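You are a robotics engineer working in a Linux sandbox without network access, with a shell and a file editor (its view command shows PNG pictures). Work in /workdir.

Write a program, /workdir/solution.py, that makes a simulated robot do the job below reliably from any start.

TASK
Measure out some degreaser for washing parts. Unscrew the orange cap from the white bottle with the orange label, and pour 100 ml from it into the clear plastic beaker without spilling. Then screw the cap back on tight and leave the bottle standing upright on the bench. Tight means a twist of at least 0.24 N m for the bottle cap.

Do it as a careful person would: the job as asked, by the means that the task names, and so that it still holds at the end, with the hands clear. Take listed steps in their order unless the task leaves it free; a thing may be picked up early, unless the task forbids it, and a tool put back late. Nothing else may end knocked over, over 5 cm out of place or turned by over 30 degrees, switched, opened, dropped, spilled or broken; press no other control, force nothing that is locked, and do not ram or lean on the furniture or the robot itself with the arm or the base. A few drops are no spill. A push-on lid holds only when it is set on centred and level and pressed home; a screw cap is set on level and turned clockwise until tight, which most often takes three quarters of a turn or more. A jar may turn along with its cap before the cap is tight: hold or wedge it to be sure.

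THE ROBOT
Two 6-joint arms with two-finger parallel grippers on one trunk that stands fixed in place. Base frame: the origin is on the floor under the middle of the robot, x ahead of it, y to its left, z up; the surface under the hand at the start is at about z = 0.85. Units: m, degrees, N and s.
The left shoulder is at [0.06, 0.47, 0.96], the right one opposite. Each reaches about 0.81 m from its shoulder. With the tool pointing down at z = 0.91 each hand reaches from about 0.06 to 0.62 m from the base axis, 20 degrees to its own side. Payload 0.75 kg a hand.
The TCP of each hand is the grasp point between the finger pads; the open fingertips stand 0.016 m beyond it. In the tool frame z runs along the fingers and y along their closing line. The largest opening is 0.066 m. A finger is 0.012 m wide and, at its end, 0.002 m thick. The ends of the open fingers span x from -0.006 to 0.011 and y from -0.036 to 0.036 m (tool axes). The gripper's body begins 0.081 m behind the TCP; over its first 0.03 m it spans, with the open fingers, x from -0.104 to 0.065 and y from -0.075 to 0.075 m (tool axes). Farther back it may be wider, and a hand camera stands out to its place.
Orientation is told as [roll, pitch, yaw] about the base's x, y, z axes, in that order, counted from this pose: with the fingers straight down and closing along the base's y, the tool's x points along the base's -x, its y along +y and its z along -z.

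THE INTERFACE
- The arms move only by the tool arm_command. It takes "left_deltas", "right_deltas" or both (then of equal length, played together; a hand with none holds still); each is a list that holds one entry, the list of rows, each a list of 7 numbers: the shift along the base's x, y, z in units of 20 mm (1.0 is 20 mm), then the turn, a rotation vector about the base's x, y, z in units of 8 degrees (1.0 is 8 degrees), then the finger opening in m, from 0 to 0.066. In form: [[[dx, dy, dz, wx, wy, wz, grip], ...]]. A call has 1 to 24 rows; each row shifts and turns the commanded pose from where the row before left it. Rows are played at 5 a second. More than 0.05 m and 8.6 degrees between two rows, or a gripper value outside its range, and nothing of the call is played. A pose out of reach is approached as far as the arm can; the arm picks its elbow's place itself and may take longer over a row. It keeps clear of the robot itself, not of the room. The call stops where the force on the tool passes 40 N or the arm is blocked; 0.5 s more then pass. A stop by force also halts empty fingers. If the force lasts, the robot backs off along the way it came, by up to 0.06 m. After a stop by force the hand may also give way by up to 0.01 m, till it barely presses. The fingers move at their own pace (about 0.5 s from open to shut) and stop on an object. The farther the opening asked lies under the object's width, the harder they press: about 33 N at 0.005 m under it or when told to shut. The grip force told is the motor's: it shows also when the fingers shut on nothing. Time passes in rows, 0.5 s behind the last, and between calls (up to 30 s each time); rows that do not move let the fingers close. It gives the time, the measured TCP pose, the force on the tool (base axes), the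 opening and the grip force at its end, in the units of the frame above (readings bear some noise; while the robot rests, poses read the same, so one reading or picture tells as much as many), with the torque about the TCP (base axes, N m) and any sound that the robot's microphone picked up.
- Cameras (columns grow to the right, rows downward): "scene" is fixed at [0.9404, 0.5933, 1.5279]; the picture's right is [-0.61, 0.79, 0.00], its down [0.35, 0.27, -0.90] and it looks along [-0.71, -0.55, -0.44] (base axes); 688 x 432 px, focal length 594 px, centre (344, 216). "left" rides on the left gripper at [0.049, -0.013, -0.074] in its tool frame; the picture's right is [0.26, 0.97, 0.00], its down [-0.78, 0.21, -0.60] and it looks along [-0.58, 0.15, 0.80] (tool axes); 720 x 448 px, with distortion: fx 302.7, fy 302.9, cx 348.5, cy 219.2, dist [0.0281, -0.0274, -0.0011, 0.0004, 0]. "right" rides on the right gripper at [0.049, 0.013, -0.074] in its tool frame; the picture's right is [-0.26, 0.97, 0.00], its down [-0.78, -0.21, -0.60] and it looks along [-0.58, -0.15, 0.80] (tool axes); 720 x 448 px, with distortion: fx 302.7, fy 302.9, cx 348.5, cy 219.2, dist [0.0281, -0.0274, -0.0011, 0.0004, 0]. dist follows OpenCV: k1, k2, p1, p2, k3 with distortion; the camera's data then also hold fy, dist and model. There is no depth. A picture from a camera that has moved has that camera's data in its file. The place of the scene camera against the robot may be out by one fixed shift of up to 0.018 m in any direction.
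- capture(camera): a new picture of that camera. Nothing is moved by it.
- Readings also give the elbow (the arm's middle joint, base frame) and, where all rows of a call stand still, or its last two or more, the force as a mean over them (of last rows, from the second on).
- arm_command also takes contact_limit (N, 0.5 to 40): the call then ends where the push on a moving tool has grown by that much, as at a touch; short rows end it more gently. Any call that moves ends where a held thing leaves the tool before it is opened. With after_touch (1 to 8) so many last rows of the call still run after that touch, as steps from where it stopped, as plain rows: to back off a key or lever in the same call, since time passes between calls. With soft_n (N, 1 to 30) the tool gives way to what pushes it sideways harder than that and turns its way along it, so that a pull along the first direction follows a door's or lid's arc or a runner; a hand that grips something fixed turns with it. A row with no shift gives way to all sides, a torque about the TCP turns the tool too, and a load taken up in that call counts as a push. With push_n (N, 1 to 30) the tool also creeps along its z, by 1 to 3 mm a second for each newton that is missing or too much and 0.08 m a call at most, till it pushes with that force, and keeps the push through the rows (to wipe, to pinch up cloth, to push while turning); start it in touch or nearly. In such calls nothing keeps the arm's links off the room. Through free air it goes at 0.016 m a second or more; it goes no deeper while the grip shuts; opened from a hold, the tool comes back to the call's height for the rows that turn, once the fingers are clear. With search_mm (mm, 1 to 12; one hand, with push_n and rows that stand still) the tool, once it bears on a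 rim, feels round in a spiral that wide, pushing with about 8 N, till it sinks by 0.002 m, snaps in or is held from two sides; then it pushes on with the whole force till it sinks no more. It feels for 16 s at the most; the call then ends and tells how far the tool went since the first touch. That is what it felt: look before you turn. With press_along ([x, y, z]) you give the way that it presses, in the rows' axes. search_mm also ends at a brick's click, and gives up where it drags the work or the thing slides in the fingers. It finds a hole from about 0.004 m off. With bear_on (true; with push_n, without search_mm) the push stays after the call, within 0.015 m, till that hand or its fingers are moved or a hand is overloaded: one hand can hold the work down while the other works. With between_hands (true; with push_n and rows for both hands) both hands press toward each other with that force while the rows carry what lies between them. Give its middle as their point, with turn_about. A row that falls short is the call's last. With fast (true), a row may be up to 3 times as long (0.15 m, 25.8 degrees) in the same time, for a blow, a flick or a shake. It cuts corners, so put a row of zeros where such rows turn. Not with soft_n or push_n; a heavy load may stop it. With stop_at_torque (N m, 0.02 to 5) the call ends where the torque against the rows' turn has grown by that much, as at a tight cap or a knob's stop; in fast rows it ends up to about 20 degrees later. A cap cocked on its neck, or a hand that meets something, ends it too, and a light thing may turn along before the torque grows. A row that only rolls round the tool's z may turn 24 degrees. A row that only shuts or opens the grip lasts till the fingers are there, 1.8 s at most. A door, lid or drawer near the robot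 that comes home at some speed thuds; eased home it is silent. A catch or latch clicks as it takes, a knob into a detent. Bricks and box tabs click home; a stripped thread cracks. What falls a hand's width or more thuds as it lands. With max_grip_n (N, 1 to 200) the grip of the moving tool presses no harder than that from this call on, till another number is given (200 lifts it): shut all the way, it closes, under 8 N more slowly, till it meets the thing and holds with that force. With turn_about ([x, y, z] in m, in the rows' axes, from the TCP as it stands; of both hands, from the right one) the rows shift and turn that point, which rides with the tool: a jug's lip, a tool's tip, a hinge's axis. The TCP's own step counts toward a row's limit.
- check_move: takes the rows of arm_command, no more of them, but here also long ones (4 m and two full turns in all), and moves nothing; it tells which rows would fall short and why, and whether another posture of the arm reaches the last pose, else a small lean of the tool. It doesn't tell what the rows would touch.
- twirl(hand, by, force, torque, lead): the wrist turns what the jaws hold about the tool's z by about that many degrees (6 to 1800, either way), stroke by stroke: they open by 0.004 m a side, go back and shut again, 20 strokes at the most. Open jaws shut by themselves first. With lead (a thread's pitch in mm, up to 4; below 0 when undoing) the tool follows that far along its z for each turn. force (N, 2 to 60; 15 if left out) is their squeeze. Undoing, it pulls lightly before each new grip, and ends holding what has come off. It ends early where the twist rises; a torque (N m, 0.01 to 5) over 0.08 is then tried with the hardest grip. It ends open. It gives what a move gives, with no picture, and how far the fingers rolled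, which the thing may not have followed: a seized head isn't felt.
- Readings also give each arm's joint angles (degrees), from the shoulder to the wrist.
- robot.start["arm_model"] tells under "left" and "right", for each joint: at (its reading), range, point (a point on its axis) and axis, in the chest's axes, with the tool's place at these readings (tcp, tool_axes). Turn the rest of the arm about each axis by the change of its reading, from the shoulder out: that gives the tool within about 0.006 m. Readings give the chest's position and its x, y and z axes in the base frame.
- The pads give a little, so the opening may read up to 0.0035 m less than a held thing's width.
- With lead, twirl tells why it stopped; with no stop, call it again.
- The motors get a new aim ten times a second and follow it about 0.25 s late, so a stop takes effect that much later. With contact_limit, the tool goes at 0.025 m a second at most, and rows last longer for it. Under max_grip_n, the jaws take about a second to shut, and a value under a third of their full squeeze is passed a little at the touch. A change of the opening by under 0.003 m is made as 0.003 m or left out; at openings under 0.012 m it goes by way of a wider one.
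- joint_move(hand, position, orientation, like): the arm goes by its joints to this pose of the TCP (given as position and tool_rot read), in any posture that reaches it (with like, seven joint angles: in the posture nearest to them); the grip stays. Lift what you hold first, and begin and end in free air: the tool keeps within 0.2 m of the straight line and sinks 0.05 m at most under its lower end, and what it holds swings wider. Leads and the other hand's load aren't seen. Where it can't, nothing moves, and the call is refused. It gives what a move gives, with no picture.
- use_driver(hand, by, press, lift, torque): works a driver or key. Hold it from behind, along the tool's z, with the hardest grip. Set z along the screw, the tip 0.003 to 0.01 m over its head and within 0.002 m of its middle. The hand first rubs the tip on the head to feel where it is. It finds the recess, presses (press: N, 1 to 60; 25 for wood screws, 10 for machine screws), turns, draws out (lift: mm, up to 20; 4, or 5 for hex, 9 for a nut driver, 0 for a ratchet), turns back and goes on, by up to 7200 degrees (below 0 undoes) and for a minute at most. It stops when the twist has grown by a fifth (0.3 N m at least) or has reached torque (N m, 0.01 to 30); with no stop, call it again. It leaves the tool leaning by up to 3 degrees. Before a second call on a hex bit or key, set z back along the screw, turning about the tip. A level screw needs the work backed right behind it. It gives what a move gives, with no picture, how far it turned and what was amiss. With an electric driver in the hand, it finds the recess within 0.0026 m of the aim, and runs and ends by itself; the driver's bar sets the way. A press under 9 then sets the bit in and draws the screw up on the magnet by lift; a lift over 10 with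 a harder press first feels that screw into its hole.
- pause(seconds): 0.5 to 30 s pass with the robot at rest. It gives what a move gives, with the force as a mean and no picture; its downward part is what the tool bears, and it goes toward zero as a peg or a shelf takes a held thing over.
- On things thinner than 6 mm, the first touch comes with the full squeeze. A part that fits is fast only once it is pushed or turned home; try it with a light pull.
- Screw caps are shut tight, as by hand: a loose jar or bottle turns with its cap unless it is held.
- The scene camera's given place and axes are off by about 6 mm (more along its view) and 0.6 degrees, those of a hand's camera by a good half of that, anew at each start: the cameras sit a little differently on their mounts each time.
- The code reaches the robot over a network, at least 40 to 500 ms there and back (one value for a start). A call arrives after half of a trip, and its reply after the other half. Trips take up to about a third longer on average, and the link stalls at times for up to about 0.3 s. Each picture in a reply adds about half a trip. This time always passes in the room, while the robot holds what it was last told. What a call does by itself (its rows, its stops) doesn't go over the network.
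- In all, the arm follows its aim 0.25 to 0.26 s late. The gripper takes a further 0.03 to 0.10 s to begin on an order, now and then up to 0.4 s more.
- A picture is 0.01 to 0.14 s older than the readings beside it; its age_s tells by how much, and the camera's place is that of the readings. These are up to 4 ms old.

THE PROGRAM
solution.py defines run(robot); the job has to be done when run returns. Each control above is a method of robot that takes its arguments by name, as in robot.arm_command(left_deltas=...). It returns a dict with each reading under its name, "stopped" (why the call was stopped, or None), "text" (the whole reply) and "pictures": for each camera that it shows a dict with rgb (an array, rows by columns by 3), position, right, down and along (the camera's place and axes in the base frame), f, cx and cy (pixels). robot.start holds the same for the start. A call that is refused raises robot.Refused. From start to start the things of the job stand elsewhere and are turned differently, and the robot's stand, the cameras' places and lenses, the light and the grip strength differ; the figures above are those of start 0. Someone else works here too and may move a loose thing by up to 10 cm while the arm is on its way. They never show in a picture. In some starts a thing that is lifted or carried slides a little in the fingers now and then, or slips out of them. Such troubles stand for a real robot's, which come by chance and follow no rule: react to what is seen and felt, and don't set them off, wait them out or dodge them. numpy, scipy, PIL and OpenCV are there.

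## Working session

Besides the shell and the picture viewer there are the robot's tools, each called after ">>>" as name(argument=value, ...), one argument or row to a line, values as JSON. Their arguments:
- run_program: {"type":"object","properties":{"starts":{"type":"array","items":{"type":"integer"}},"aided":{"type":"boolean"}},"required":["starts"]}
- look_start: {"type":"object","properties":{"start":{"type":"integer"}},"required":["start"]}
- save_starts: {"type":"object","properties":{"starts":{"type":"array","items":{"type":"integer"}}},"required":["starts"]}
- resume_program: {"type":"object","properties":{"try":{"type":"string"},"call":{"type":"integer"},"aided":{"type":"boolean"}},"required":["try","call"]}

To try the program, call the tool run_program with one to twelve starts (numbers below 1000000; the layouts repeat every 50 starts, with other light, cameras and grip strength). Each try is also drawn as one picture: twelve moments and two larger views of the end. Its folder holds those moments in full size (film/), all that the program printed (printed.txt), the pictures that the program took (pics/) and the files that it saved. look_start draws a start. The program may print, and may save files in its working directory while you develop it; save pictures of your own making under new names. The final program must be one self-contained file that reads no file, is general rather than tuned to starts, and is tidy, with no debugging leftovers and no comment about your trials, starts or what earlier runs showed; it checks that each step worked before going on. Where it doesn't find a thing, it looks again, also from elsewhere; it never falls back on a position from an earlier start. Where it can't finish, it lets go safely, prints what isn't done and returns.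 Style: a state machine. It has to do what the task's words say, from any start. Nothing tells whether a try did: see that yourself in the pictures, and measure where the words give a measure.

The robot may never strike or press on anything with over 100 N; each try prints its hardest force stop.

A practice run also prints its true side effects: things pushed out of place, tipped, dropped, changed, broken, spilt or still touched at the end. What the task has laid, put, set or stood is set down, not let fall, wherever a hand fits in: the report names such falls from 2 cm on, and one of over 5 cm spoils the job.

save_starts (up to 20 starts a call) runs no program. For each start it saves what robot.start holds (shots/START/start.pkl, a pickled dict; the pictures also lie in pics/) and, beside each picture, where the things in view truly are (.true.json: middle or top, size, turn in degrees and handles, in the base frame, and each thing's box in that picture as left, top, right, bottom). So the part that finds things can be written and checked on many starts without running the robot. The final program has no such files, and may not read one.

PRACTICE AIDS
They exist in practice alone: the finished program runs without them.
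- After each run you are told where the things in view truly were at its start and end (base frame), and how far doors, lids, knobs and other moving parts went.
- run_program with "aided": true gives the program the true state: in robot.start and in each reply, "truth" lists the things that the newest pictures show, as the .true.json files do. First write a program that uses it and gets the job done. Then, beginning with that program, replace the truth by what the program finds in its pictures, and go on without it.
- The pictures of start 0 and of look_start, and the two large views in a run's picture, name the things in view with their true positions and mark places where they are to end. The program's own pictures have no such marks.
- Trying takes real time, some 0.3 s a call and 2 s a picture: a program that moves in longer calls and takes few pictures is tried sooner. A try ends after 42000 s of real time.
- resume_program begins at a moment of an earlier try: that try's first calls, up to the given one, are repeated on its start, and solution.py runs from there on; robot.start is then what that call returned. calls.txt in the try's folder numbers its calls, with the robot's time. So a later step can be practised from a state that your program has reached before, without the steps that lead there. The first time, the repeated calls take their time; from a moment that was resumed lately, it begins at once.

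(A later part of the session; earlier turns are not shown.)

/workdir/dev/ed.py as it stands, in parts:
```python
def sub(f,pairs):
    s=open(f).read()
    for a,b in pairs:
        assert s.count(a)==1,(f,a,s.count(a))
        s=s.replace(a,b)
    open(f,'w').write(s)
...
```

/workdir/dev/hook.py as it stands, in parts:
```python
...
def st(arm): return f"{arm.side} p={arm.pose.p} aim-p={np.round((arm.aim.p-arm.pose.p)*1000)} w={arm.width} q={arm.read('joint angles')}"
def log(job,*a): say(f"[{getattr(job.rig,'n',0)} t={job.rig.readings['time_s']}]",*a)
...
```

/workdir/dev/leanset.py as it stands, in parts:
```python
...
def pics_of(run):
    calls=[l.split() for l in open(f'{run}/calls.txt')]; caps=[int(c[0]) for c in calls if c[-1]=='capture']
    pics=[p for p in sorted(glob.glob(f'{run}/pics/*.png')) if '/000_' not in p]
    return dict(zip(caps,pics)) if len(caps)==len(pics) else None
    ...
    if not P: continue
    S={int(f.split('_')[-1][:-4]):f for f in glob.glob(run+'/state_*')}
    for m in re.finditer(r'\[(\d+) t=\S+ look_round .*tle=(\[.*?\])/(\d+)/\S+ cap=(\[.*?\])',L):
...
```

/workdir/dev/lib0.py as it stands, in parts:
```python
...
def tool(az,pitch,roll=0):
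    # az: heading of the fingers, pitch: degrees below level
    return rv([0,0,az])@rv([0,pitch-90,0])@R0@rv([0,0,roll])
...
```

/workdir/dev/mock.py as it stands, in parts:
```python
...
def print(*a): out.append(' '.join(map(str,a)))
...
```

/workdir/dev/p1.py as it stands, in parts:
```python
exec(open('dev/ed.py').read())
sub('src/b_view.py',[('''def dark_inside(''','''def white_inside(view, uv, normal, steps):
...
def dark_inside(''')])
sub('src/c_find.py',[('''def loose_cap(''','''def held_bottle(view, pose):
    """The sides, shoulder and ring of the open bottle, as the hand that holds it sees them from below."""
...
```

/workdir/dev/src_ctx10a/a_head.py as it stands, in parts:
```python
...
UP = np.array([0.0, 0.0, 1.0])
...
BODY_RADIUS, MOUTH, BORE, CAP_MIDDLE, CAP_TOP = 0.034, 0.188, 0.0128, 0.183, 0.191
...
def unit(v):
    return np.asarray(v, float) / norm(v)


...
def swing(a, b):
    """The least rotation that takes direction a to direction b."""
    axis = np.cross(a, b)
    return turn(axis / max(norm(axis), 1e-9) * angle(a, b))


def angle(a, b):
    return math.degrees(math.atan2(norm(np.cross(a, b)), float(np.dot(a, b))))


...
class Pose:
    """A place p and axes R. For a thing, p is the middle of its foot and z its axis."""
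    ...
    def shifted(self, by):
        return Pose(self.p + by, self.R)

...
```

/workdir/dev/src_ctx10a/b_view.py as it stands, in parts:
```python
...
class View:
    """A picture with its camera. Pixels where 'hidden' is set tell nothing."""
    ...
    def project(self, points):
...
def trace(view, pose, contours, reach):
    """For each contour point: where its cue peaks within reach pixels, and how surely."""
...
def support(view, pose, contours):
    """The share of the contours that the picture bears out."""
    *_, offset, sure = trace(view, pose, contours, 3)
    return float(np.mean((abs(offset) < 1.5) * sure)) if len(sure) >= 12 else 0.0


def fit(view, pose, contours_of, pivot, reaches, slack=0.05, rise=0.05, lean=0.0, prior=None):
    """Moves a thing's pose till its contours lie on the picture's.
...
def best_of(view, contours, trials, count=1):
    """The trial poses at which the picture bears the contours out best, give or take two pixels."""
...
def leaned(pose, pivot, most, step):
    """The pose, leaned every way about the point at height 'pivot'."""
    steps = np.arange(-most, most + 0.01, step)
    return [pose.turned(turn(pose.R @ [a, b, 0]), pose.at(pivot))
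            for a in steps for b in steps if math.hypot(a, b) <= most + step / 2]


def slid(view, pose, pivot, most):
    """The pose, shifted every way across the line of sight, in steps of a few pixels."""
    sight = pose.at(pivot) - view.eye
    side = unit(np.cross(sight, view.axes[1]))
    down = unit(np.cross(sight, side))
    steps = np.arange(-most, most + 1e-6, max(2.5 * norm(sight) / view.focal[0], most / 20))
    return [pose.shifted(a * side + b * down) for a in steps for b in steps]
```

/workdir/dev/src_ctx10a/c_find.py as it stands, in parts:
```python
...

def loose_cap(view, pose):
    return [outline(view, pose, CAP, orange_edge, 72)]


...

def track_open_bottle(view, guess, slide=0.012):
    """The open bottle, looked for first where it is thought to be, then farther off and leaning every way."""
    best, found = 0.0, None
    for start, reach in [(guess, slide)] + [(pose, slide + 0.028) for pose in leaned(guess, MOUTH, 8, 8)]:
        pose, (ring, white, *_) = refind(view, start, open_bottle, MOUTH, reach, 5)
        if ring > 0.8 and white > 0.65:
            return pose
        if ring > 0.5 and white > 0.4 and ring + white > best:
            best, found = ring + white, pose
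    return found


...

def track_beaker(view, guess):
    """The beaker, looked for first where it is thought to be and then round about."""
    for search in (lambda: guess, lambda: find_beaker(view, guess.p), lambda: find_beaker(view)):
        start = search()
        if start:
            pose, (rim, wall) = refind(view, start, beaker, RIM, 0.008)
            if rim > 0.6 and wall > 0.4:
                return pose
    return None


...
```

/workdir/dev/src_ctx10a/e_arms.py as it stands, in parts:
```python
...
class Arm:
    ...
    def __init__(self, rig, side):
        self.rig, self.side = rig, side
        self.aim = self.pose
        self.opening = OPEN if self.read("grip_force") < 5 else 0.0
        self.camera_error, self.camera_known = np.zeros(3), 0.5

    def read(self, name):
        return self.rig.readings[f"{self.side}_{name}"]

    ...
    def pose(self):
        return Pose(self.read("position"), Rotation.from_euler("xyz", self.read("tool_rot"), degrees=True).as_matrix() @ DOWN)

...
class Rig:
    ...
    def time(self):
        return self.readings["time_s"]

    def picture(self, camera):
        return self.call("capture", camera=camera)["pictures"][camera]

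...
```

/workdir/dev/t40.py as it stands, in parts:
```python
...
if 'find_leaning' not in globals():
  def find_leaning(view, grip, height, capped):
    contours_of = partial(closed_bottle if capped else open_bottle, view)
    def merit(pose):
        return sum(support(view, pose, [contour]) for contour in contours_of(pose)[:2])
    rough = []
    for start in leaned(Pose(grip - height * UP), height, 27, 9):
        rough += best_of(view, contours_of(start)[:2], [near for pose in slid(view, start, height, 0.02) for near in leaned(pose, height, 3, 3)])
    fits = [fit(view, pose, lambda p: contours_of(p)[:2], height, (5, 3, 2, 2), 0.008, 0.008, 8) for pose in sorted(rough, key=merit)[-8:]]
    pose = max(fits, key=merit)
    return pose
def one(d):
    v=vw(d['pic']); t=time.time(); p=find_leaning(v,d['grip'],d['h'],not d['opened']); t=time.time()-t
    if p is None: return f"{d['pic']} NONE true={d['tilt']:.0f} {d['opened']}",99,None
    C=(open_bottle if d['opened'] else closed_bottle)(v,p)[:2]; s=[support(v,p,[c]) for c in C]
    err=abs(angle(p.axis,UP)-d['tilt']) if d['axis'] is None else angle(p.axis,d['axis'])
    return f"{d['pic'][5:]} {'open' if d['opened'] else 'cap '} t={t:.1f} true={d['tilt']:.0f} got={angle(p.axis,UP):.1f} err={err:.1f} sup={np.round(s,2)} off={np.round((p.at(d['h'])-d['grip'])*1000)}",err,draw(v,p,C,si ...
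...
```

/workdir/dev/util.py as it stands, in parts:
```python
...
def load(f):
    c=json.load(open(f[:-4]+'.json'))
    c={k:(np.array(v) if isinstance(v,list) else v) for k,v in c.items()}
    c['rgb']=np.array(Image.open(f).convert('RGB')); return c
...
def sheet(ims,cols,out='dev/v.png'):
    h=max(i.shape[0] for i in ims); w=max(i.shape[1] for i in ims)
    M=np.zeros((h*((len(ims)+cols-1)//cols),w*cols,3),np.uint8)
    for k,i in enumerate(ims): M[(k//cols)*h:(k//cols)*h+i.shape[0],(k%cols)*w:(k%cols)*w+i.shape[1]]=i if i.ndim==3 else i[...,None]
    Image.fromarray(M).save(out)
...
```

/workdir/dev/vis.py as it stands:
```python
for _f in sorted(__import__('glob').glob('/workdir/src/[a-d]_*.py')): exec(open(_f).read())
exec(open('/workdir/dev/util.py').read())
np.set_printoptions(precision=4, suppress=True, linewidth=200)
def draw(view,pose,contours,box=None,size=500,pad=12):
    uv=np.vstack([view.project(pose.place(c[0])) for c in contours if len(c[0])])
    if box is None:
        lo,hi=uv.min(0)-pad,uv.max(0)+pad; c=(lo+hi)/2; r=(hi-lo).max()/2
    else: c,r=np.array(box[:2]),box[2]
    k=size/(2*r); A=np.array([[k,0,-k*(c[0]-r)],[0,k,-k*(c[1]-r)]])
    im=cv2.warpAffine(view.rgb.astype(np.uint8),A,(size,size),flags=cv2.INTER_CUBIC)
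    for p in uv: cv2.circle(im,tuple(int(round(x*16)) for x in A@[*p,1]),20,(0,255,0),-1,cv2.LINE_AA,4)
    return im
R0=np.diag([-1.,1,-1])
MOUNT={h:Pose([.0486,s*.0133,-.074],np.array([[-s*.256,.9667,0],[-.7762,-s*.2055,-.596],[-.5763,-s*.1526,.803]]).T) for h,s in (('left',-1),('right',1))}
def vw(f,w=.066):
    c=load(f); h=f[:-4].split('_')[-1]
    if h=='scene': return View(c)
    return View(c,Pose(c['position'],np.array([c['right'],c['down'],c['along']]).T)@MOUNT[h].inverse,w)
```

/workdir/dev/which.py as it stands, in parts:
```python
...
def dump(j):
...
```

View /workdir/dev/v.png

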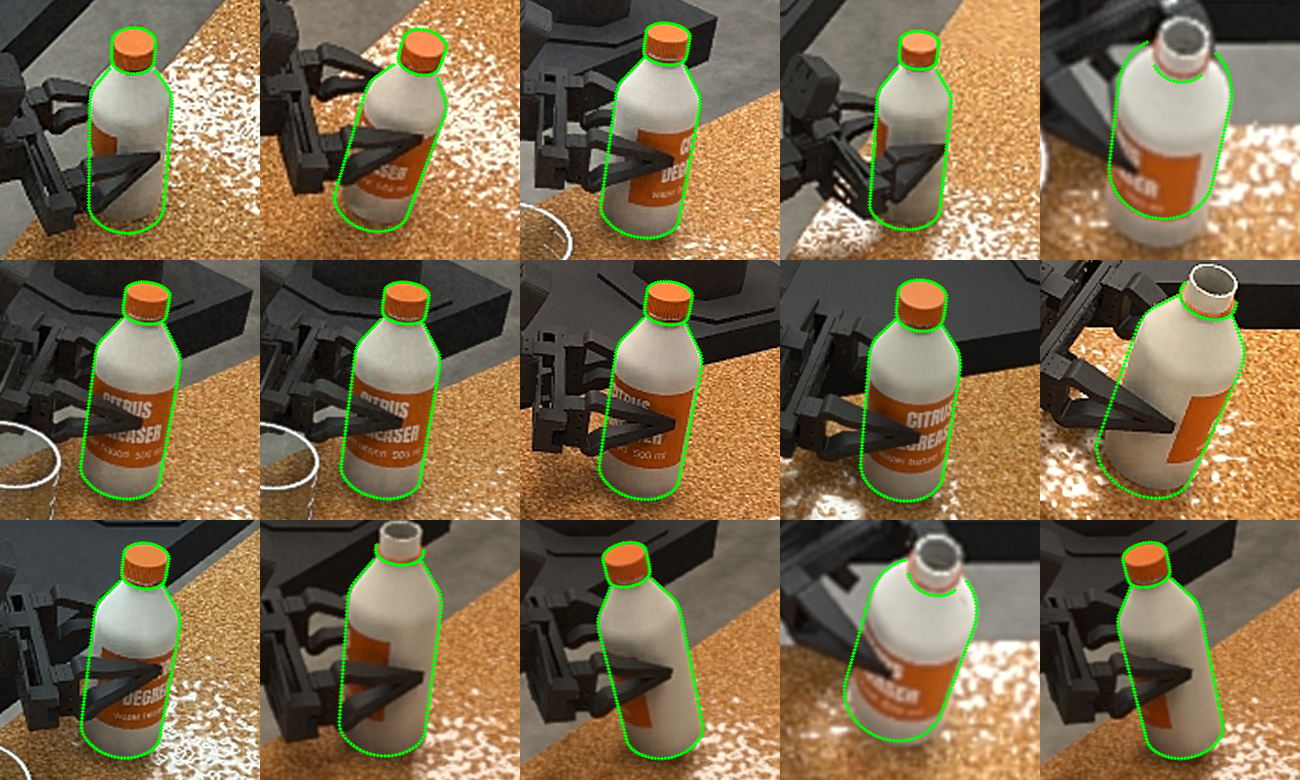

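```bash
cd /workdir; grep "tighten turned" runs/049_*/log.txt runs/05[346]_*/log.txt | sed -E 's/\/log.txt:\[[0-9]+ t=[0-9.]+\] tighten//; s/runs\///; s/ker=.*//; s/ +/ /g' | cut -c1-250; grep -c "~~" runs/056_*/log.txt; grep -h "~~" runs/05*/log.txt | sed -E 's/\[[0-9]+\]//' | sort | uniq -c
```

```text
049_start27 turned=340 idle=0.03 [0.06 0.08 0.09 0.1 0.08 0.09 0.07 0.12 0.1 0.09 0.06 0.09] w=0.0319 tle=[0.371, 0.149, 0.946]/6/-77 cap=[0.365, 0.143, 1.035]/5/-92 
049_start27 turned=373 idle=0.03 [0.06 0.08 0.09 0.1 0.08 0.09 0.07 0.12 0.1 0.09 0.06 0.09 0.09 0.26 0.29 0.31 0.34 0.36 0.4 0.42] w=0.0319 tle=[0.372, 0.148, 0.946]/5/-77 cap=[0.367, 0.142, 1.035]/5/-125 
049_start28 turned=262 idle=0.07 [0.11 0.35 0.37 0.4 0.45 0.43] w=0.0318 tle=[0.401, 0.169, 0.945]/2/-81 cap=[0.398, 0.166, 1.034]/2/-11 
049_start54 turned=336 idle=0.05 [0.08 0.07 0.08 0.02 0.08 0.06 0.05 0.03 0.05 0.05 0.03 0.06] w=0.0324 tle=[0.342, 0.135, 0.944]/0/101 cap=[0.339, 0.131, 1.101]/1/89 
049_start54 turned=316 idle=0.07 [0.08 0.07 0.08 0.02 0.08 0.06 0.05 0.03 0.05 0.05 0.03 0.06 0.21 0.32 0.32 0.36 0.39 0.45 0.44] w=0.0324 tle=[0.342, 0.135, 0.944]/0/101 cap=[0.343, 0.135, 1.034]/0/107 
049_start55 turned=337 idle=0.03 [-0. 0.05 0.01 0.03 0.02 0.03 0.05 0.02 0.01 0.04 0.03] w=0.0319 tle=[0.344, 0.135, 0.945]/3/15 cap=[0.337, 0.129, 1.107]/3/11 
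049_start55 turned=324 idle=0.03 [-0. 0.05 0.01 0.03 0.02 0.03 0.05 0.02 0.01 0.04 0.03 0.33 0.33 0.35 0.39 0.44] w=0.0319 tle=[0.344, 0.135, 0.945]/3/15 cap=[0.34, 0.132, 1.035]/3/21 
049_start57 turned=260 idle=0.03 [0.22 0.29 0.36 0.34 0.41 0.41] w=0.032 tle=[0.394, 0.155, 0.945]/1/97 cap=[0.393, 0.153, 1.034]/1/169 
049_start58 turned=261 idle=0.05 [0.22 0.29 0.37 0.4 0.41 0.45] w=0.0318 tle=[0.371, 0.13, 0.944]/1/-104 cap=[0.37, 0.129, 1.034]/1/-42 
049_start6 turned=260 idle=0.08 [0.22 0.33 0.34 0.45 0.42 0.46] w=0.032 tle=[0.361, 0.146, 0.945]/2/-178 cap=[0.358, 0.146, 1.034]/2/-113 
049_start63 turned=257 idle=0.03 [0.21 0.32 0.33 0.37 0.44] w=0.0323 tle=[0.395, 0.158, 0.945]/3/-71 cap=[0.391, 0.155, 1.035]/3/0 
049_start65 turned=336 idle=0.03 [0.06 0.1 0.06 0.1 0.06 0.11 0.09 0.08 0.08 0.08 0.09 0.09] w=0.0325 tle=[0.383, 0.152, 0.944]/0/-141 cap=[0.384, 0.152, 1.035]/0/-146 
049_start65 turned=478 idle=0.03 [0.06 0.1 0.06 0.1 0.06 0.11 0.09 0.08 0.08 0.08 0.09 0.09 0.23 0.35 0.32 0.36 0.41 0.45] w=0.0325 tle=[0.383, 0.152, 0.944]/0/-141 cap=[0.383, 0.153, 1.034]/0/72 
049_start72 turned=261 idle=0.04 [0.17 0.28 0.36 0.31 0.35 0.41 0.42] w=0.0319 tle=[0.438, 0.175, 0.946]/4/128 cap=[0.435, 0.17, 1.035]/4/-162 
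053_start13 turned=263 idle=0.08 [0.22 0.31 0.31 0.34 0.41 0.43 0.43 0.48] w=0.0318 tle=[0.399, 0.167, 0.945]/2/-66 cap=[0.396, 0.165, 1.034]/2/10 
053_start16 turned=260 idle=0.07 [0.25 0.36 0.37 0.43 0.47] w=0.0318 tle=[0.386, 0.14, 0.944]/1/121 cap=[0.385, 0.141, 1.034]/1/-167 
053_start2 turned=259 idle=0.04 [0.17 0.25 0.3 0.29 0.37 0.42 0.4 ] w=0.0317 tle=[0.373, 0.138, 0.944]/0/2 cap=[0.373, 0.138, 1.034]/1/67 
053_start22 turned=336 idle=0.03 [0.03 0.03 0.03 0.1 0.08 0.07 0.08 0.08 0.06 0.07 0.08 0.16] w=0.0323 tle=[0.441, 0.185, 0.945]/1/126 cap=[0.438, 0.184, 1.037]/1/122 
053_start22 turned=589 idle=0.03 [0.03 0.03 0.03 0.1 0.08 0.07 0.08 0.08 0.06 0.07 0.08 0.16 0.27 0.47 0.51] w=0.0319 tle=[0.442, 0.184, 0.944]/1/125 cap=[0.441, 0.183, 1.034]/1/-131 
053_start24 turned=258 idle=0.03 [0.22 0.36 0.36 0.38 0.43] w=0.0319 tle=[0.385, 0.143, 0.945]/3/-177 cap=[0.385, 0.139, 1.035]/3/-114 
053_start26 turned=261 idle=0.05 [0.24 0.34 0.36 0.34 0.37 0.43 0.46] w=0.0319 tle=[0.393, 0.16, 0.945]/3/-1 cap=[0.389, 0.156, 1.035]/3/63 
053_start28 turned=302 idle=0.03 [0.26 0.35 0.39 0.42] w=0.0319 tle=[0.394, 0.162, 0.944]/1/-73 cap=[0.393, 0.163, 1.034]/1/-53 
053_start5 turned=336 idle=0.07 [0.1 0.12 0.12 0.11 0.15 0.06 0.12 0.06 0.08 0.07 0.05 0.12] w=0.0323 tle=[0.358, 0.171, 0.944]/1/32 cap=[0.358, 0.169, 1.035]/1/27 
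053_start5 turned=459 idle=0.07 [0.1 0.12 0.12 0.11 0.15 0.06 0.12 0.06 0.08 0.07 0.05 0.12 0.25 0.34 0.36 0.39 0.44 0.46] w=0.0323 tle=[0.358, 0.171, 0.944]/1/32 cap=[0.358, 0.17, 1.034]/1/-97 
053_start54 turned=261 idle=0.04 [0.22 0.35 0.37 0.43 0.41] w=0.0321 tle=[0.338, 0.131, 0.945]/2/101 cap=[0.337, 0.128, 1.034]/2/161 
053_start55 turned=263 idle=0.08 [0.23 0.31 0.36 0.37 0.38 0.42 0.43 0.5 ] w=0.0319 tle=[0.338, 0.161, 0.944]/0/31 cap=[0.338, 0.161, 1.034]/0/113 
053_start8 turned=338 idle=0.04 [0.14 0.11 0.07 0.04 0.06 0.1 0.06 0.11 0.08 0.08 0.07 0.08] w=0.0318 tle=[0.36, 0.122, 0.944]/1/-103 cap=[0.358, 0.121, 1.035]/1/-122 
053_start8 turned=412 idle=0.04 [0.14 0.11 0.07 0.04 0.06 0.1 0.06 0.11 0.08 0.08 0.07 0.08 0.22 0.37 0.47] w=0.032 tle=[0.361, 0.122, 0.944]/1/-103 cap=[0.36, 0.121, 1.034]/1/165 
053_start9 turned=275 idle=0.05 [0.25 0.39 0.4 0.44] w=0.0323 tle=[0.41, 0.154, 0.944]/0/-122 cap=[0.41, 0.154, 1.034]/0/-70 
054_start30 turned=305 idle=0.03 [0.21 0.38 0.42] w=0.0318 
054_start31 turned=340 idle=0.03 [ 0.02 0.04 0.04 0.01 0.05 0.05 0.06 0.06 0.02 0.05 -0.01 0.03] w=0.0318 
054_start31 turned=263 idle=0.08 [ 0.02 0.04 0.04 0.01 0.05 0.05 0.06 0.06 0.02 0.05 -0.01 0.03 0.19 0.34 0.37 0.41 0.37 0.41 0.5 ] w=0.0318 
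054_start32 turned=338 idle=0.03 [0.06 0.11 0.12 0.11 0.08 0.08 0.12 0.03 0.09 0.04 0.09] w=0.032 
054_start32 turned=473 idle=0.03 [0.06 0.11 0.12 0.11 0.08 0.08 0.12 0.03 0.09 0.04 0.09 0.21 0.34 0.37 0.43] w=0.032 
054_start33 turned=336 idle=0.03 [0.09 0.11 0.08 0.08 0.09 0.1 0.08 0.06 0.12 0.04 0.1 0.07] w=0.0318 
054_start33 turned=562 idle=0.03 [0.09 0.11 0.08 0.08 0.09 0.1 0.08 0.06 0.12 0.04 0.1 0.07 0.24 0.35 0.44] w=0.0318 
054_start34 turned=262 idle=0.08 [0.19 0.29 0.3 0.42 0.39 0.42 0.44 0.49] w=0.0318 
054_start35 turned=339 idle=0.05 [0.1 0.03 0.04 0.02 0. 0.02 0.01 0.01 0.06 0.01 0.03 0.01] w=0.0317 
054_start35 turned=259 idle=0.03 [0.1 0.03 0.04 0.02 0. 0.02 0.01 0.01 0.06 0.01 0.03 0.01 0.25 0.33 0.36 0.4 0.4 ] w=0.0317 
054_start36 turned=261 idle=0.08 [0.14 0.33 0.38 0.4 0.42 0.42 0.46] w=0.0322 
054_start37 turned=277 idle=0.08 [0.18 0.35 0.36 0.43 0.45] w=0.0318 
054_start38 turned=337 idle=0.03 [0.09 0.1 0.09 0.08 0.06 0.07 0.09 0.06 0.05 0.04 0.07 0.09] w=0.0319 
054_start38 turned=540 idle=0.03 [0.09 0.1 0.09 0.08 0.06 0.07 0.09 0.06 0.05 0.04 0.07 0.09 0.2 0.38 0.41] w=0.0322 
054_start39 turned=260 idle=0.04 [0.19 0.32 0.36 0.32 0.36 0.4 0.43] w=0.0319 
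056_start13 turned=283 idle=0.04 [0.08 0.47 0.39] w=0.0318 tle=[0.387, 0.149, 0.946]/25/-70 cap=[0.362, 0.119, 1.029]/25/-19 
056_start2 turned=277 idle=0.04 [0.2 0.33 0.34 0.41 0.42] w=0.032 tle=[0.384, 0.145, 0.946]/2/0 cap=[0.385, 0.147, 1.035]/2/50 
056_start26 turned=260 idle=0.06 [0.24 0.35 0.36 0.42 0.42] w=0.0319 tle=[0.393, 0.17, 0.944]/1/7 cap=[0.393, 0.171, 1.034]/1/66 
056_start30 turned=260 idle=0.07 [0.27 0.34 0.38 0.39 0.45 0.42] w=0.0318 tle=[0.383, 0.125, 0.944]/1/-64 cap=[0.382, 0.125, 1.034]/1/11 
056_start31 turned=262 idle=0.06 [0.23 0.32 0.32 0.36 0.4 0.41 0.47] w=0.0318 tle=[0.366, 0.159, 0.945]/2/12 cap=[0.363, 0.159, 1.034]/2/91 
056_start32 turned=262 idle=0.08 [0.21 0.3 0.3 0.37 0.42 0.43 0.46] w=0.032 tle=[0.404, 0.158, 0.945]/1/71 cap=[0.403, 0.16, 1.034]/2/142 
056_start34 turned=260 idle=0.05 [0.21 0.34 0.42 0.43] w=0.0318 tle=[0.411, 0.157, 0.944]/0/105 cap=[0.41, 0.158, 1.034]/0/175 
056_start35 turned=295 idle=0.03 [0.22 0.37 0.38 0.41] w=0.0317 tle=[0.364, 0.119, 0.945]/1/-28 cap=[0.363, 0.121, 1.034]/1/1 
056_start38 turned=258 idle=0.03 [0.23 0.39 0.41] w=0.0319 tle=[0.404, 0.157, 0.945]/1/21 cap=[0.402, 0.156, 1.034]/1/93 
056_start5 turned=294 idle=0.07 [0.32 0.4 0.37 0.39 0.44 0.43] w=0.0321 tle=[0.356, 0.17, 0.944]/1/28 cap=[0.355, 0.171, 1.034]/1/61 
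056_start80 turned=331 idle=0.03 [0.17 0.23 0.25 0.25 0.24 0.31 0.33 0.35 0.39 0.4 ] w=0.0318 tle=[0.383, 0.134, 0.944]/0/-62 cap=[0.382, 0.134, 1.034]/0/-61 
056_start9 turned=261 idle=0.08 [0.23 0.33 0.37 0.4 0.42 0.46] w=0.0323 tle=[0.4, 0.154, 0.944]/1/-123 cap=[0.399, 0.155, 1.034]/1/-55 
runs/056_start13/log.txt:0
runs/056_start2/log.txt:0
runs/056_start26/log.txt:0
runs/056_start30/log.txt:0
runs/056_start31/log.txt:0
runs/056_start32/log.txt:0
runs/056_start34/log.txt:0
runs/056_start35/log.txt:0
runs/056_start38/log.txt:0
runs/056_start5/log.txt:0
runs/056_start80/log.txt:0
runs/056_start9/log.txt:0
```

```bash
cd /workdir; cat > dev/t41.py <<'E'
exec(open('dev/leanset.py').read().split('D=[]')[0])
D=[]
for run in sorted(glob.glob('runs/049_*')+glob.glob('runs/05[346]_*')):
    P=pics_of(run); L=open(run+'/log.txt').read()
    if not P: continue
    S={int(f.split('_')[-1][:-4]):f for f in glob.glob(run+'/state_*')}
    for m in re.finditer(r'\[(\d+) t=\S+ sight_cap in tool \[(.*?)\] \[(.*?)\].*\n\[(\d+) t=\S+ take_cap',L):
        n=int(m[1]); st=eval(open(S[max(k for k in S if k<n)]).read()); st2=eval(open(S[min(k for k in S if k>n)]).read())
        rest=re.findall(r'tighten turned=(\d+)',L[m.end():]); before=re.findall(r'tighten turned=(\d+)',L[:m.start()])
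        left=0 if st['tag']=='unscrew' else min(int(rest[0])-(int(before[-1]) if before else 0),260) if rest else None
        D.append(dict(pic=P[n],tag=st['tag'],left=left,err=st2['left']['camera_error'],top=np.array(m[2].split(),float)/1000,ax=np.array(m[3].split(),float)))
pickle.dump(D,open('dev/playset.pkl','wb')); print([(d['tag'][0],d['left']) for d in D])
ims=[]
for d in [d for d in D if d['tag']=='unscrew'][:4]+[d for d in D if d['tag']!='unscrew'][:8]:
    im=load(d['pic'])['rgb'][60:380,190:510].copy(); cv2.putText(im,f"{d['pic'][5:16]} {d['left']}",(4,14),0,.5,(0,255,0)); ims.append(im)
sheet(ims,4)
E
python dev/t41.py
```

```text
[('u', 0), ('u', 0), ('u', 0), ('r', 33), ('u', 0), ('u', 0), ('u', 0), ('u', 0), ('u', 0), ('u', 0), ('u', 0), ('u', 0), ('r', 142), ('u', 0), ('u', 0), ('u', 0), ('u', 0), ('u', 0), ('r', 253), ('u', 0), ('r', 258), ('u', 0), ('r', 260), ('u', 0), ('u', 0), ('r', 123), ('u', 0), ('r', 260), ('u', 0), ('r', 260), ('u', 0), ('r', 74), ('u', 0), ('r', 260), ('u', 0), ('u', 0), ('u', 0), ('r', 135), ('u', 0), ('r', 226), ('u', 0), ('r', 260), ('u', 0), ('u', 0), ('u', 0), ('u', 0), ('r', 203), ('u', 0), ('u', 0), ('u', 0), ('u', 0), ('r', 260), ('u', 0), ('u', 0), ('u', 0), ('u', 0), ('r', 260), ('u', 0), ('u', 0), ('u', 0), ('u', 0), ('u', 0), ('r', 260)]
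```

View /workdir/dev/v.png

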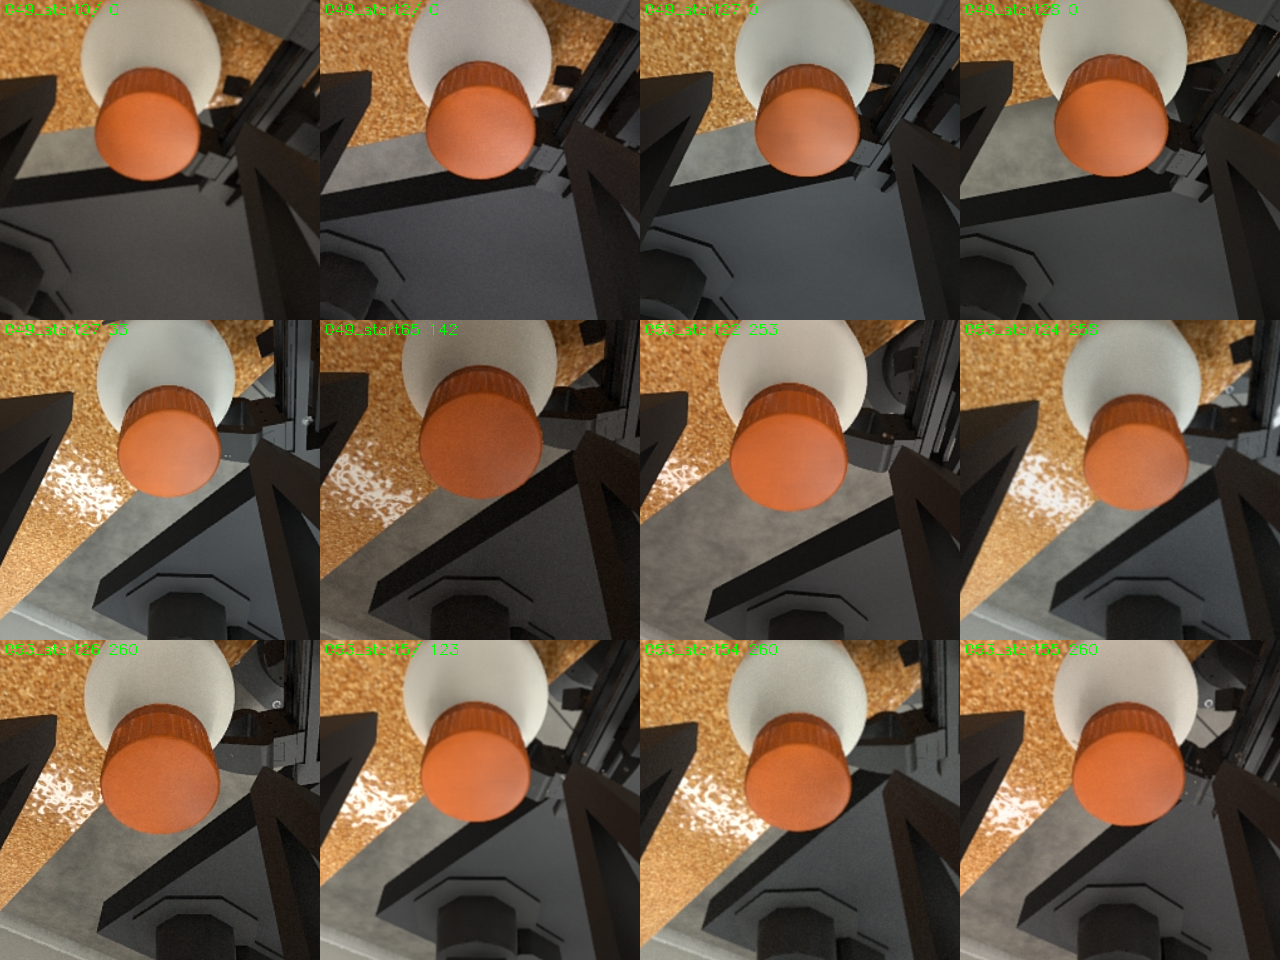

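```bash
cd /workdir; cat > dev/t42.py <<'E'
exec(open('dev/vis.py').read())
import pickle,time,sys
from multiprocessing import Pool
def cap_play(view, pose):
    misfits = {}
    for play in np.arange(-0.001, 0.0051, 0.0005):
        contours_of = partial(closed_bottle, view, play=play)
        seen = fit(view, pose.shifted(-play * pose.axis), contours_of, CAP_MIDDLE, (6, 4, 3, 2), 0.01, 0.01, 5)
        *_, offset, sure = trace(view, seen, contours_of(seen)[:1], 4)
        misfits[play] = np.average(np.minimum(abs(offset), 2), weights=sure)
    return min(misfits, key=misfits.get), np.array(list(misfits.values()))
def one(d):
    v=vw(d['pic']); c=load(d['pic']); v=View({**c,'position':c['position']+v.tool.R@d['err']},v.tool,.066)
    a=unit([*d['ax'],-1]); g=v.tool@Pose(d['top']-CAP_TOP*a,swing(UP,a)); t=time.time(); p,m=cap_play(v,g)
    return d['left'],f"{d['pic'][5:16]} left={d['left']} play={p*1e3:.1f} t={time.time()-t:.1f} {np.round(m,2)}"
if __name__=='__main__':
    with Pool(2) as P: R=P.map(one,pickle.load(open('dev/playset.pkl','rb')))
    R.sort(key=lambda r:r[0])
    print(Counter(r[1].split('play=')[1][:4] for r in R if r[0]==0))
    for r in R[:6]+[r for r in R if r[0]]: print(r[1])
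E
time OMP_NUM_THREADS=1 python dev/t42.py
```

```text
Counter({'0.5 ': 33, '1.0 ': 10, '0.0 ': 2, '1.5 ': 1})
049_start0/ left=0 play=0.5 t=0.8 [0.62 0.51 0.42 0.38 0.4  0.41 0.5  0.61 0.73 0.77 0.82 0.85 0.86]
049_start2/ left=0 play=0.5 t=1.2 [0.69 0.53 0.44 0.42 0.42 0.46 0.55 0.7  0.82 0.94 1.   0.79 0.78]
049_start27 left=0 play=0.5 t=0.8 [0.59 0.47 0.37 0.34 0.36 0.42 0.52 0.65 0.73 0.8  0.88 1.05 1.07]
049_start28 left=0 play=0.5 t=1.0 [0.57 0.44 0.34 0.33 0.36 0.42 0.54 0.68 0.75 0.8  0.82 0.84 0.83]
049_start54 left=0 play=0.5 t=0.9 [0.64 0.5  0.4  0.36 0.38 0.45 0.57 0.96 1.13 1.26 1.02 1.22 0.9 ]
049_start55 left=0 play=1.5 t=1.0 [0.71 0.59 0.47 0.39 0.36 0.35 0.39 0.48 0.63 0.71 0.76 0.79 0.82]
049_start27 left=33 play=1.0 t=0.8 [0.81 0.62 0.43 0.33 0.29 0.38 0.46 0.52 0.59 0.66 0.7  0.73 0.75]
053_start8/ left=74 play=1.0 t=1.0 [0.88 0.74 0.51 0.41 0.35 0.39 0.43 0.52 0.64 0.75 0.82 0.87 0.88]
053_start5/ left=123 play=2.0 t=0.9 [1.   0.95 0.74 0.61 0.54 0.45 0.45 0.51 0.61 0.72 0.68 0.73 0.78]
054_start32 left=135 play=1.5 t=1.3 [0.89 0.87 0.82 0.62 0.41 0.31 0.33 0.39 0.44 0.53 0.63 0.71 0.72]
049_start65 left=142 play=2.0 t=0.8 [0.92 1.   0.97 0.86 0.61 0.49 0.42 0.48 0.58 0.69 0.82 0.85 0.86]
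054_start38 left=203 play=2.5 t=1.3 [0.77 0.87 0.95 0.91 0.85 0.62 0.49 0.41 0.42 0.46 0.55 0.66 0.77]
054_start33 left=226 play=3.0 t=1.2 [0.7  0.79 0.88 0.9  0.86 0.7  0.51 0.39 0.37 0.44 0.52 0.59 0.68]
053_start22 left=253 play=3.0 t=0.8 [0.76 0.83 0.89 0.9  0.95 0.87 0.65 0.46 0.36 0.39 0.49 0.56 0.62]
053_start24 left=258 play=3.0 t=0.8 [0.69 0.75 0.82 0.87 0.84 0.79 0.63 0.46 0.39 0.42 0.48 0.55 0.66]
053_start26 left=260 play=3.5 t=0.8 [0.86 0.93 0.94 0.82 0.9  0.89 0.72 0.49 0.37 0.35 0.41 0.51 0.64]
053_start54 left=260 play=5.0 t=1.7 [0.79 0.83 0.92 0.99 0.95 0.9  0.84 0.71 0.63 0.59 0.58 0.42 0.4 ]
053_start55 left=260 play=3.5 t=0.8 [0.77 0.83 0.86 0.93 0.97 0.89 0.65 0.51 0.41 0.37 0.39 0.5  0.58]
053_start9/ left=260 play=4.5 t=0.8 [0.79 0.85 0.92 0.94 0.93 0.87 0.72 0.53 0.42 0.4  0.43 0.38 0.43]
054_start34 left=260 play=3.5 t=1.2 [0.75 0.8  0.89 0.9  0.93 0.91 0.8  0.53 0.36 0.35 0.44 0.52 0.6 ]
056_start26 left=260 play=3.5 t=1.0 [0.87 0.87 0.89 0.9  0.96 0.91 0.64 0.47 0.38 0.36 0.4  0.49 0.61]
056_start34 left=260 play=3.5 t=1.3 [0.81 0.83 0.89 0.92 0.88 0.88 0.8  0.51 0.37 0.34 0.43 0.52 0.6 ]
056_start9/ left=260 play=3.5 t=0.8 [0.79 0.84 0.88 0.89 0.93 0.87 0.69 0.51 0.39 0.38 0.46 0.5  0.52]
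real	0m33.749s
user	1m3.427s
sys	0m0.427s
```

```bash
cd /workdir; python - <<'E'
exec(open('dev/ed.py').read())
sub('src/c_find.py',[('''def loose_cap(view, pose):
''','''def leaning_bottle(view, pose, capped):
    """The bottle's orange top, its sides and its foot, as seen from above."""
    top, (points, normal, cue) = (closed_bottle if capped else open_bottle)(view, pose)[:2]
    foot = points[:, 2] < 0.008
    return [top, (points[~foot], normal[~foot], cue), (points[foot], normal[foot], white_inside)]


def loose_cap(view, pose):
'''),('''def track_open_bottle(''','''def cap_play(view, bottle):
    """How much higher than a tight one the cap stands over the ring, from a close picture."""
    def misfit(play):
        contours_of = partial(closed_bottle, view, play=play)
        pose = fit(view, bottle.shifted(-play * bottle.axis), contours_of, CAP_MIDDLE, (6, 4, 3, 2), 0.01, 0.01, 5)
        *_, offset, sure = trace(view, pose, contours_of(pose)[:1], 4)
        return np.minimum(abs(offset), 2) @ sure / max(sure.sum(), 1)

    return min(np.arange(0, 0.0051, 0.0005), key=misfit)


def track_open_bottle('''),('''def track_beaker(''','''def find_leaning(view, grip, height, capped):
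    """The bottle that is held at the place 'grip', some height over its foot, however it leans; None if it isn't seen."""
    contours_of = partial(leaning_bottle, view, capped=capped)

    def merit(pose):
        return np.dot([support(view, pose, [contour]) for contour in contours_of(pose)], (1.0, 1.0, 0.5))

    starts = leaned(Pose(grip - height * UP), height, 27, 4.5)
    rough = [best_of(view, contours_of(start), slid(view, start, height, 0.018))[0] for start in starts]
    pose = max((fit(view, pose, contours_of, height, (5, 3, 2, 2), 0.008, 0.008, 8) for pose in sorted(rough, key=merit)[-8:]), key=merit)
    return pose if merit(pose) > 1.5 else None


def track_beaker(''')])
s=open('dev/t40.py').read().replace("C=(open_bottle if d['opened'] else closed_bottle)(v,p)[:2]","C=leaning_bottle(v,p,not d['opened'])"); open('dev/t40.py','w').write(s)
E
time OMP_NUM_THREADS=1 timeout 570 python dev/t40.py 1
```

```text
runs/053_start16/pics/236_scene.png NONE true=0 True
runs/053_start9/pics/232_scene.png NONE true=1 True
runs/056_start9/pics/225_scene.png NONE true=1 True
056_start32/pics/294_scene.png open t=2.9 true=0 got=26.1 err=26.1 sup=[0.83 0.75 0.76] off=[-2. -3. -4.]
056_start26/pics/060_scene.png cap  t=2.9 true=3 got=5.8 err=6.4 sup=[1.   0.89 0.88] off=[-1. -5.  3.]
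052_start26/pics/074_scene.png cap  t=3.9 true=0 got=6.1 err=6.1 sup=[1.   0.73 0.35] off=[ 7. -4.  4.]
056_start9/pics/052_scene.png cap  t=2.5 true=2 got=3.6 err=5.9 sup=[0.93 0.89 0.74] off=[ 1. -6.  0.]
050_start25/pics/069_scene.png cap  t=7.5 true=1 got=5.4 err=5.2 sup=[1.   0.78 0.78] off=[ 4. -7.  8.]
050_start29/pics/062_scene.png cap  t=9.5 true=2 got=3.7 err=3.4 sup=[0.92 0.77 0.92] off=[ 2. -8.  9.]
056_start5/pics/205_scene.png open t=5.0 true=0 got=3.2 err=3.2 sup=[0.98 0.9  0.96] off=[ 11. -11.   6.]
053_start9/pics/051_scene.png cap  t=2.4 true=2 got=2.7 err=3.2 sup=[0.94 0.88 0.77] off=[ 1. -6.  1.]
051_start5/pics/064_scene.png cap  t=6.0 true=2 got=3.0 err=3.1 sup=[0.97 0.91 0.9 ] off=[ 13. -12.   9.]
050_start5/pics/077_scene.png cap  t=6.9 true=1 got=2.4 err=2.9 sup=[0.96 0.92 0.92] off=[ 13. -12.   8.]
053_start13/pics/062_scene.png cap  t=4.5 true=3 got=3.5 err=2.8 sup=[1.   0.78 0.81] off=[ 7. -0. 10.]
056_start13/pics/072_scene.png cap  t=4.5 true=15 got=15.2 err=2.7 sup=[1.   0.91 0.9 ] off=[ 8. -0. 13.]
056_start5/pics/061_scene.png cap  t=4.8 true=2 got=3.5 err=2.6 sup=[0.97 0.94 0.97] off=[ 13. -13.   9.]
053_start54/pics/047_scene.png cap  t=5.1 true=1 got=2.3 err=2.5 sup=[0.99 0.71 0.81] off=[ 5. -3.  8.]
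056_start31/pics/058_scene.png cap  t=4.6 true=2 got=2.7 err=2.5 sup=[0.94 0.62 0.9 ] off=[ 3. -4.  6.]
056_start30/pics/222_scene.png open t=4.3 true=0 got=2.4 err=2.4 sup=[0.99 0.92 0.88] off=[  5. -18.   5.]
056_start13/pics/107_scene.png cap  t=5.0 true=15 got=15.2 err=2.4 sup=[1.   0.87 0.79] off=[ 8. -1. 12.]
053_start5/pics/063_scene.png cap  t=3.9 true=2 got=3.8 err=2.4 sup=[0.97 0.92 0.96] off=[ 13. -13.   9.]
053_start5/pics/219_scene.png open t=3.7 true=1 got=3.4 err=2.4 sup=[0.99 0.9  0.95] off=[ 11. -10.   6.]
049_start54/pics/055_scene.png cap  t=10.0 true=0 got=2.1 err=2.4 sup=[0.99 0.69 0.77] off=[ 5. -5.  7.]
049_start57/pics/239_scene.png open t=6.3 true=2 got=4.4 err=2.4 sup=[0.97 0.67 0.91] off=[-0. -2. 10.]
[0.8 1.7 2.7 5.2]
real	7m21.722s
user	13m14.732s
sys	0m1.936s
```

```bash
cd /workdir; cat > dev/t43.py <<'E'
exec(open('dev/t40.py').read().split("if __name__")[0])
D=pickle.load(open('dev/leanset.pkl','rb')); ims=[]
for d in D:
    if any(k in d['pic'] for k in ('053_start16/pics/236','053_start9/pics/232','056_start9/pics/225','056_start32/pics/294','056_start26/pics/060','056_start9/pics/052')):
        v=vw(d['pic']); g=Pose(d['grip']-d['h']*UP); c=v.project(d['grip']); box=(*c,80)
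        f=lambda p: leaning_bottle(v,p,not d['opened'])
        p=fit(v,best_of(v,f(g),slid(v,g,d['h'],.018))[0],f,d['h'],(5,3,2,2),.008,.008,8)
        print(d['pic'],np.round([support(v,p,[c]) for c in f(p)],2),[len(c[0]) for c in f(p)],angle(p.axis,UP)); ims.append(draw(v,p,f(p),box,size=420))
sheet(ims,3)
E
python dev/t43.py
```

```text
runs/053_start16/pics/236_scene.png [0. 1. 0.] [6, 19, 0] 1.5028132825138154
runs/053_start9/pics/232_scene.png [0.   0.9  0.55] [0, 96, 31] 9.300690532884852
runs/056_start26/pics/060_scene.png [1.   0.93 0.78] [56, 88, 35] 2.820815123642571
runs/056_start32/pics/294_scene.png [0.   0.88 0.84] [2, 98, 30] 1.7869808156001596
runs/056_start9/pics/052_scene.png [0.93 0.9  0.66] [56, 94, 32] 2.9492187633575644
runs/056_start9/pics/225_scene.png [0.   0.89 0.63] [0, 96, 31] 8.376909319097013
```

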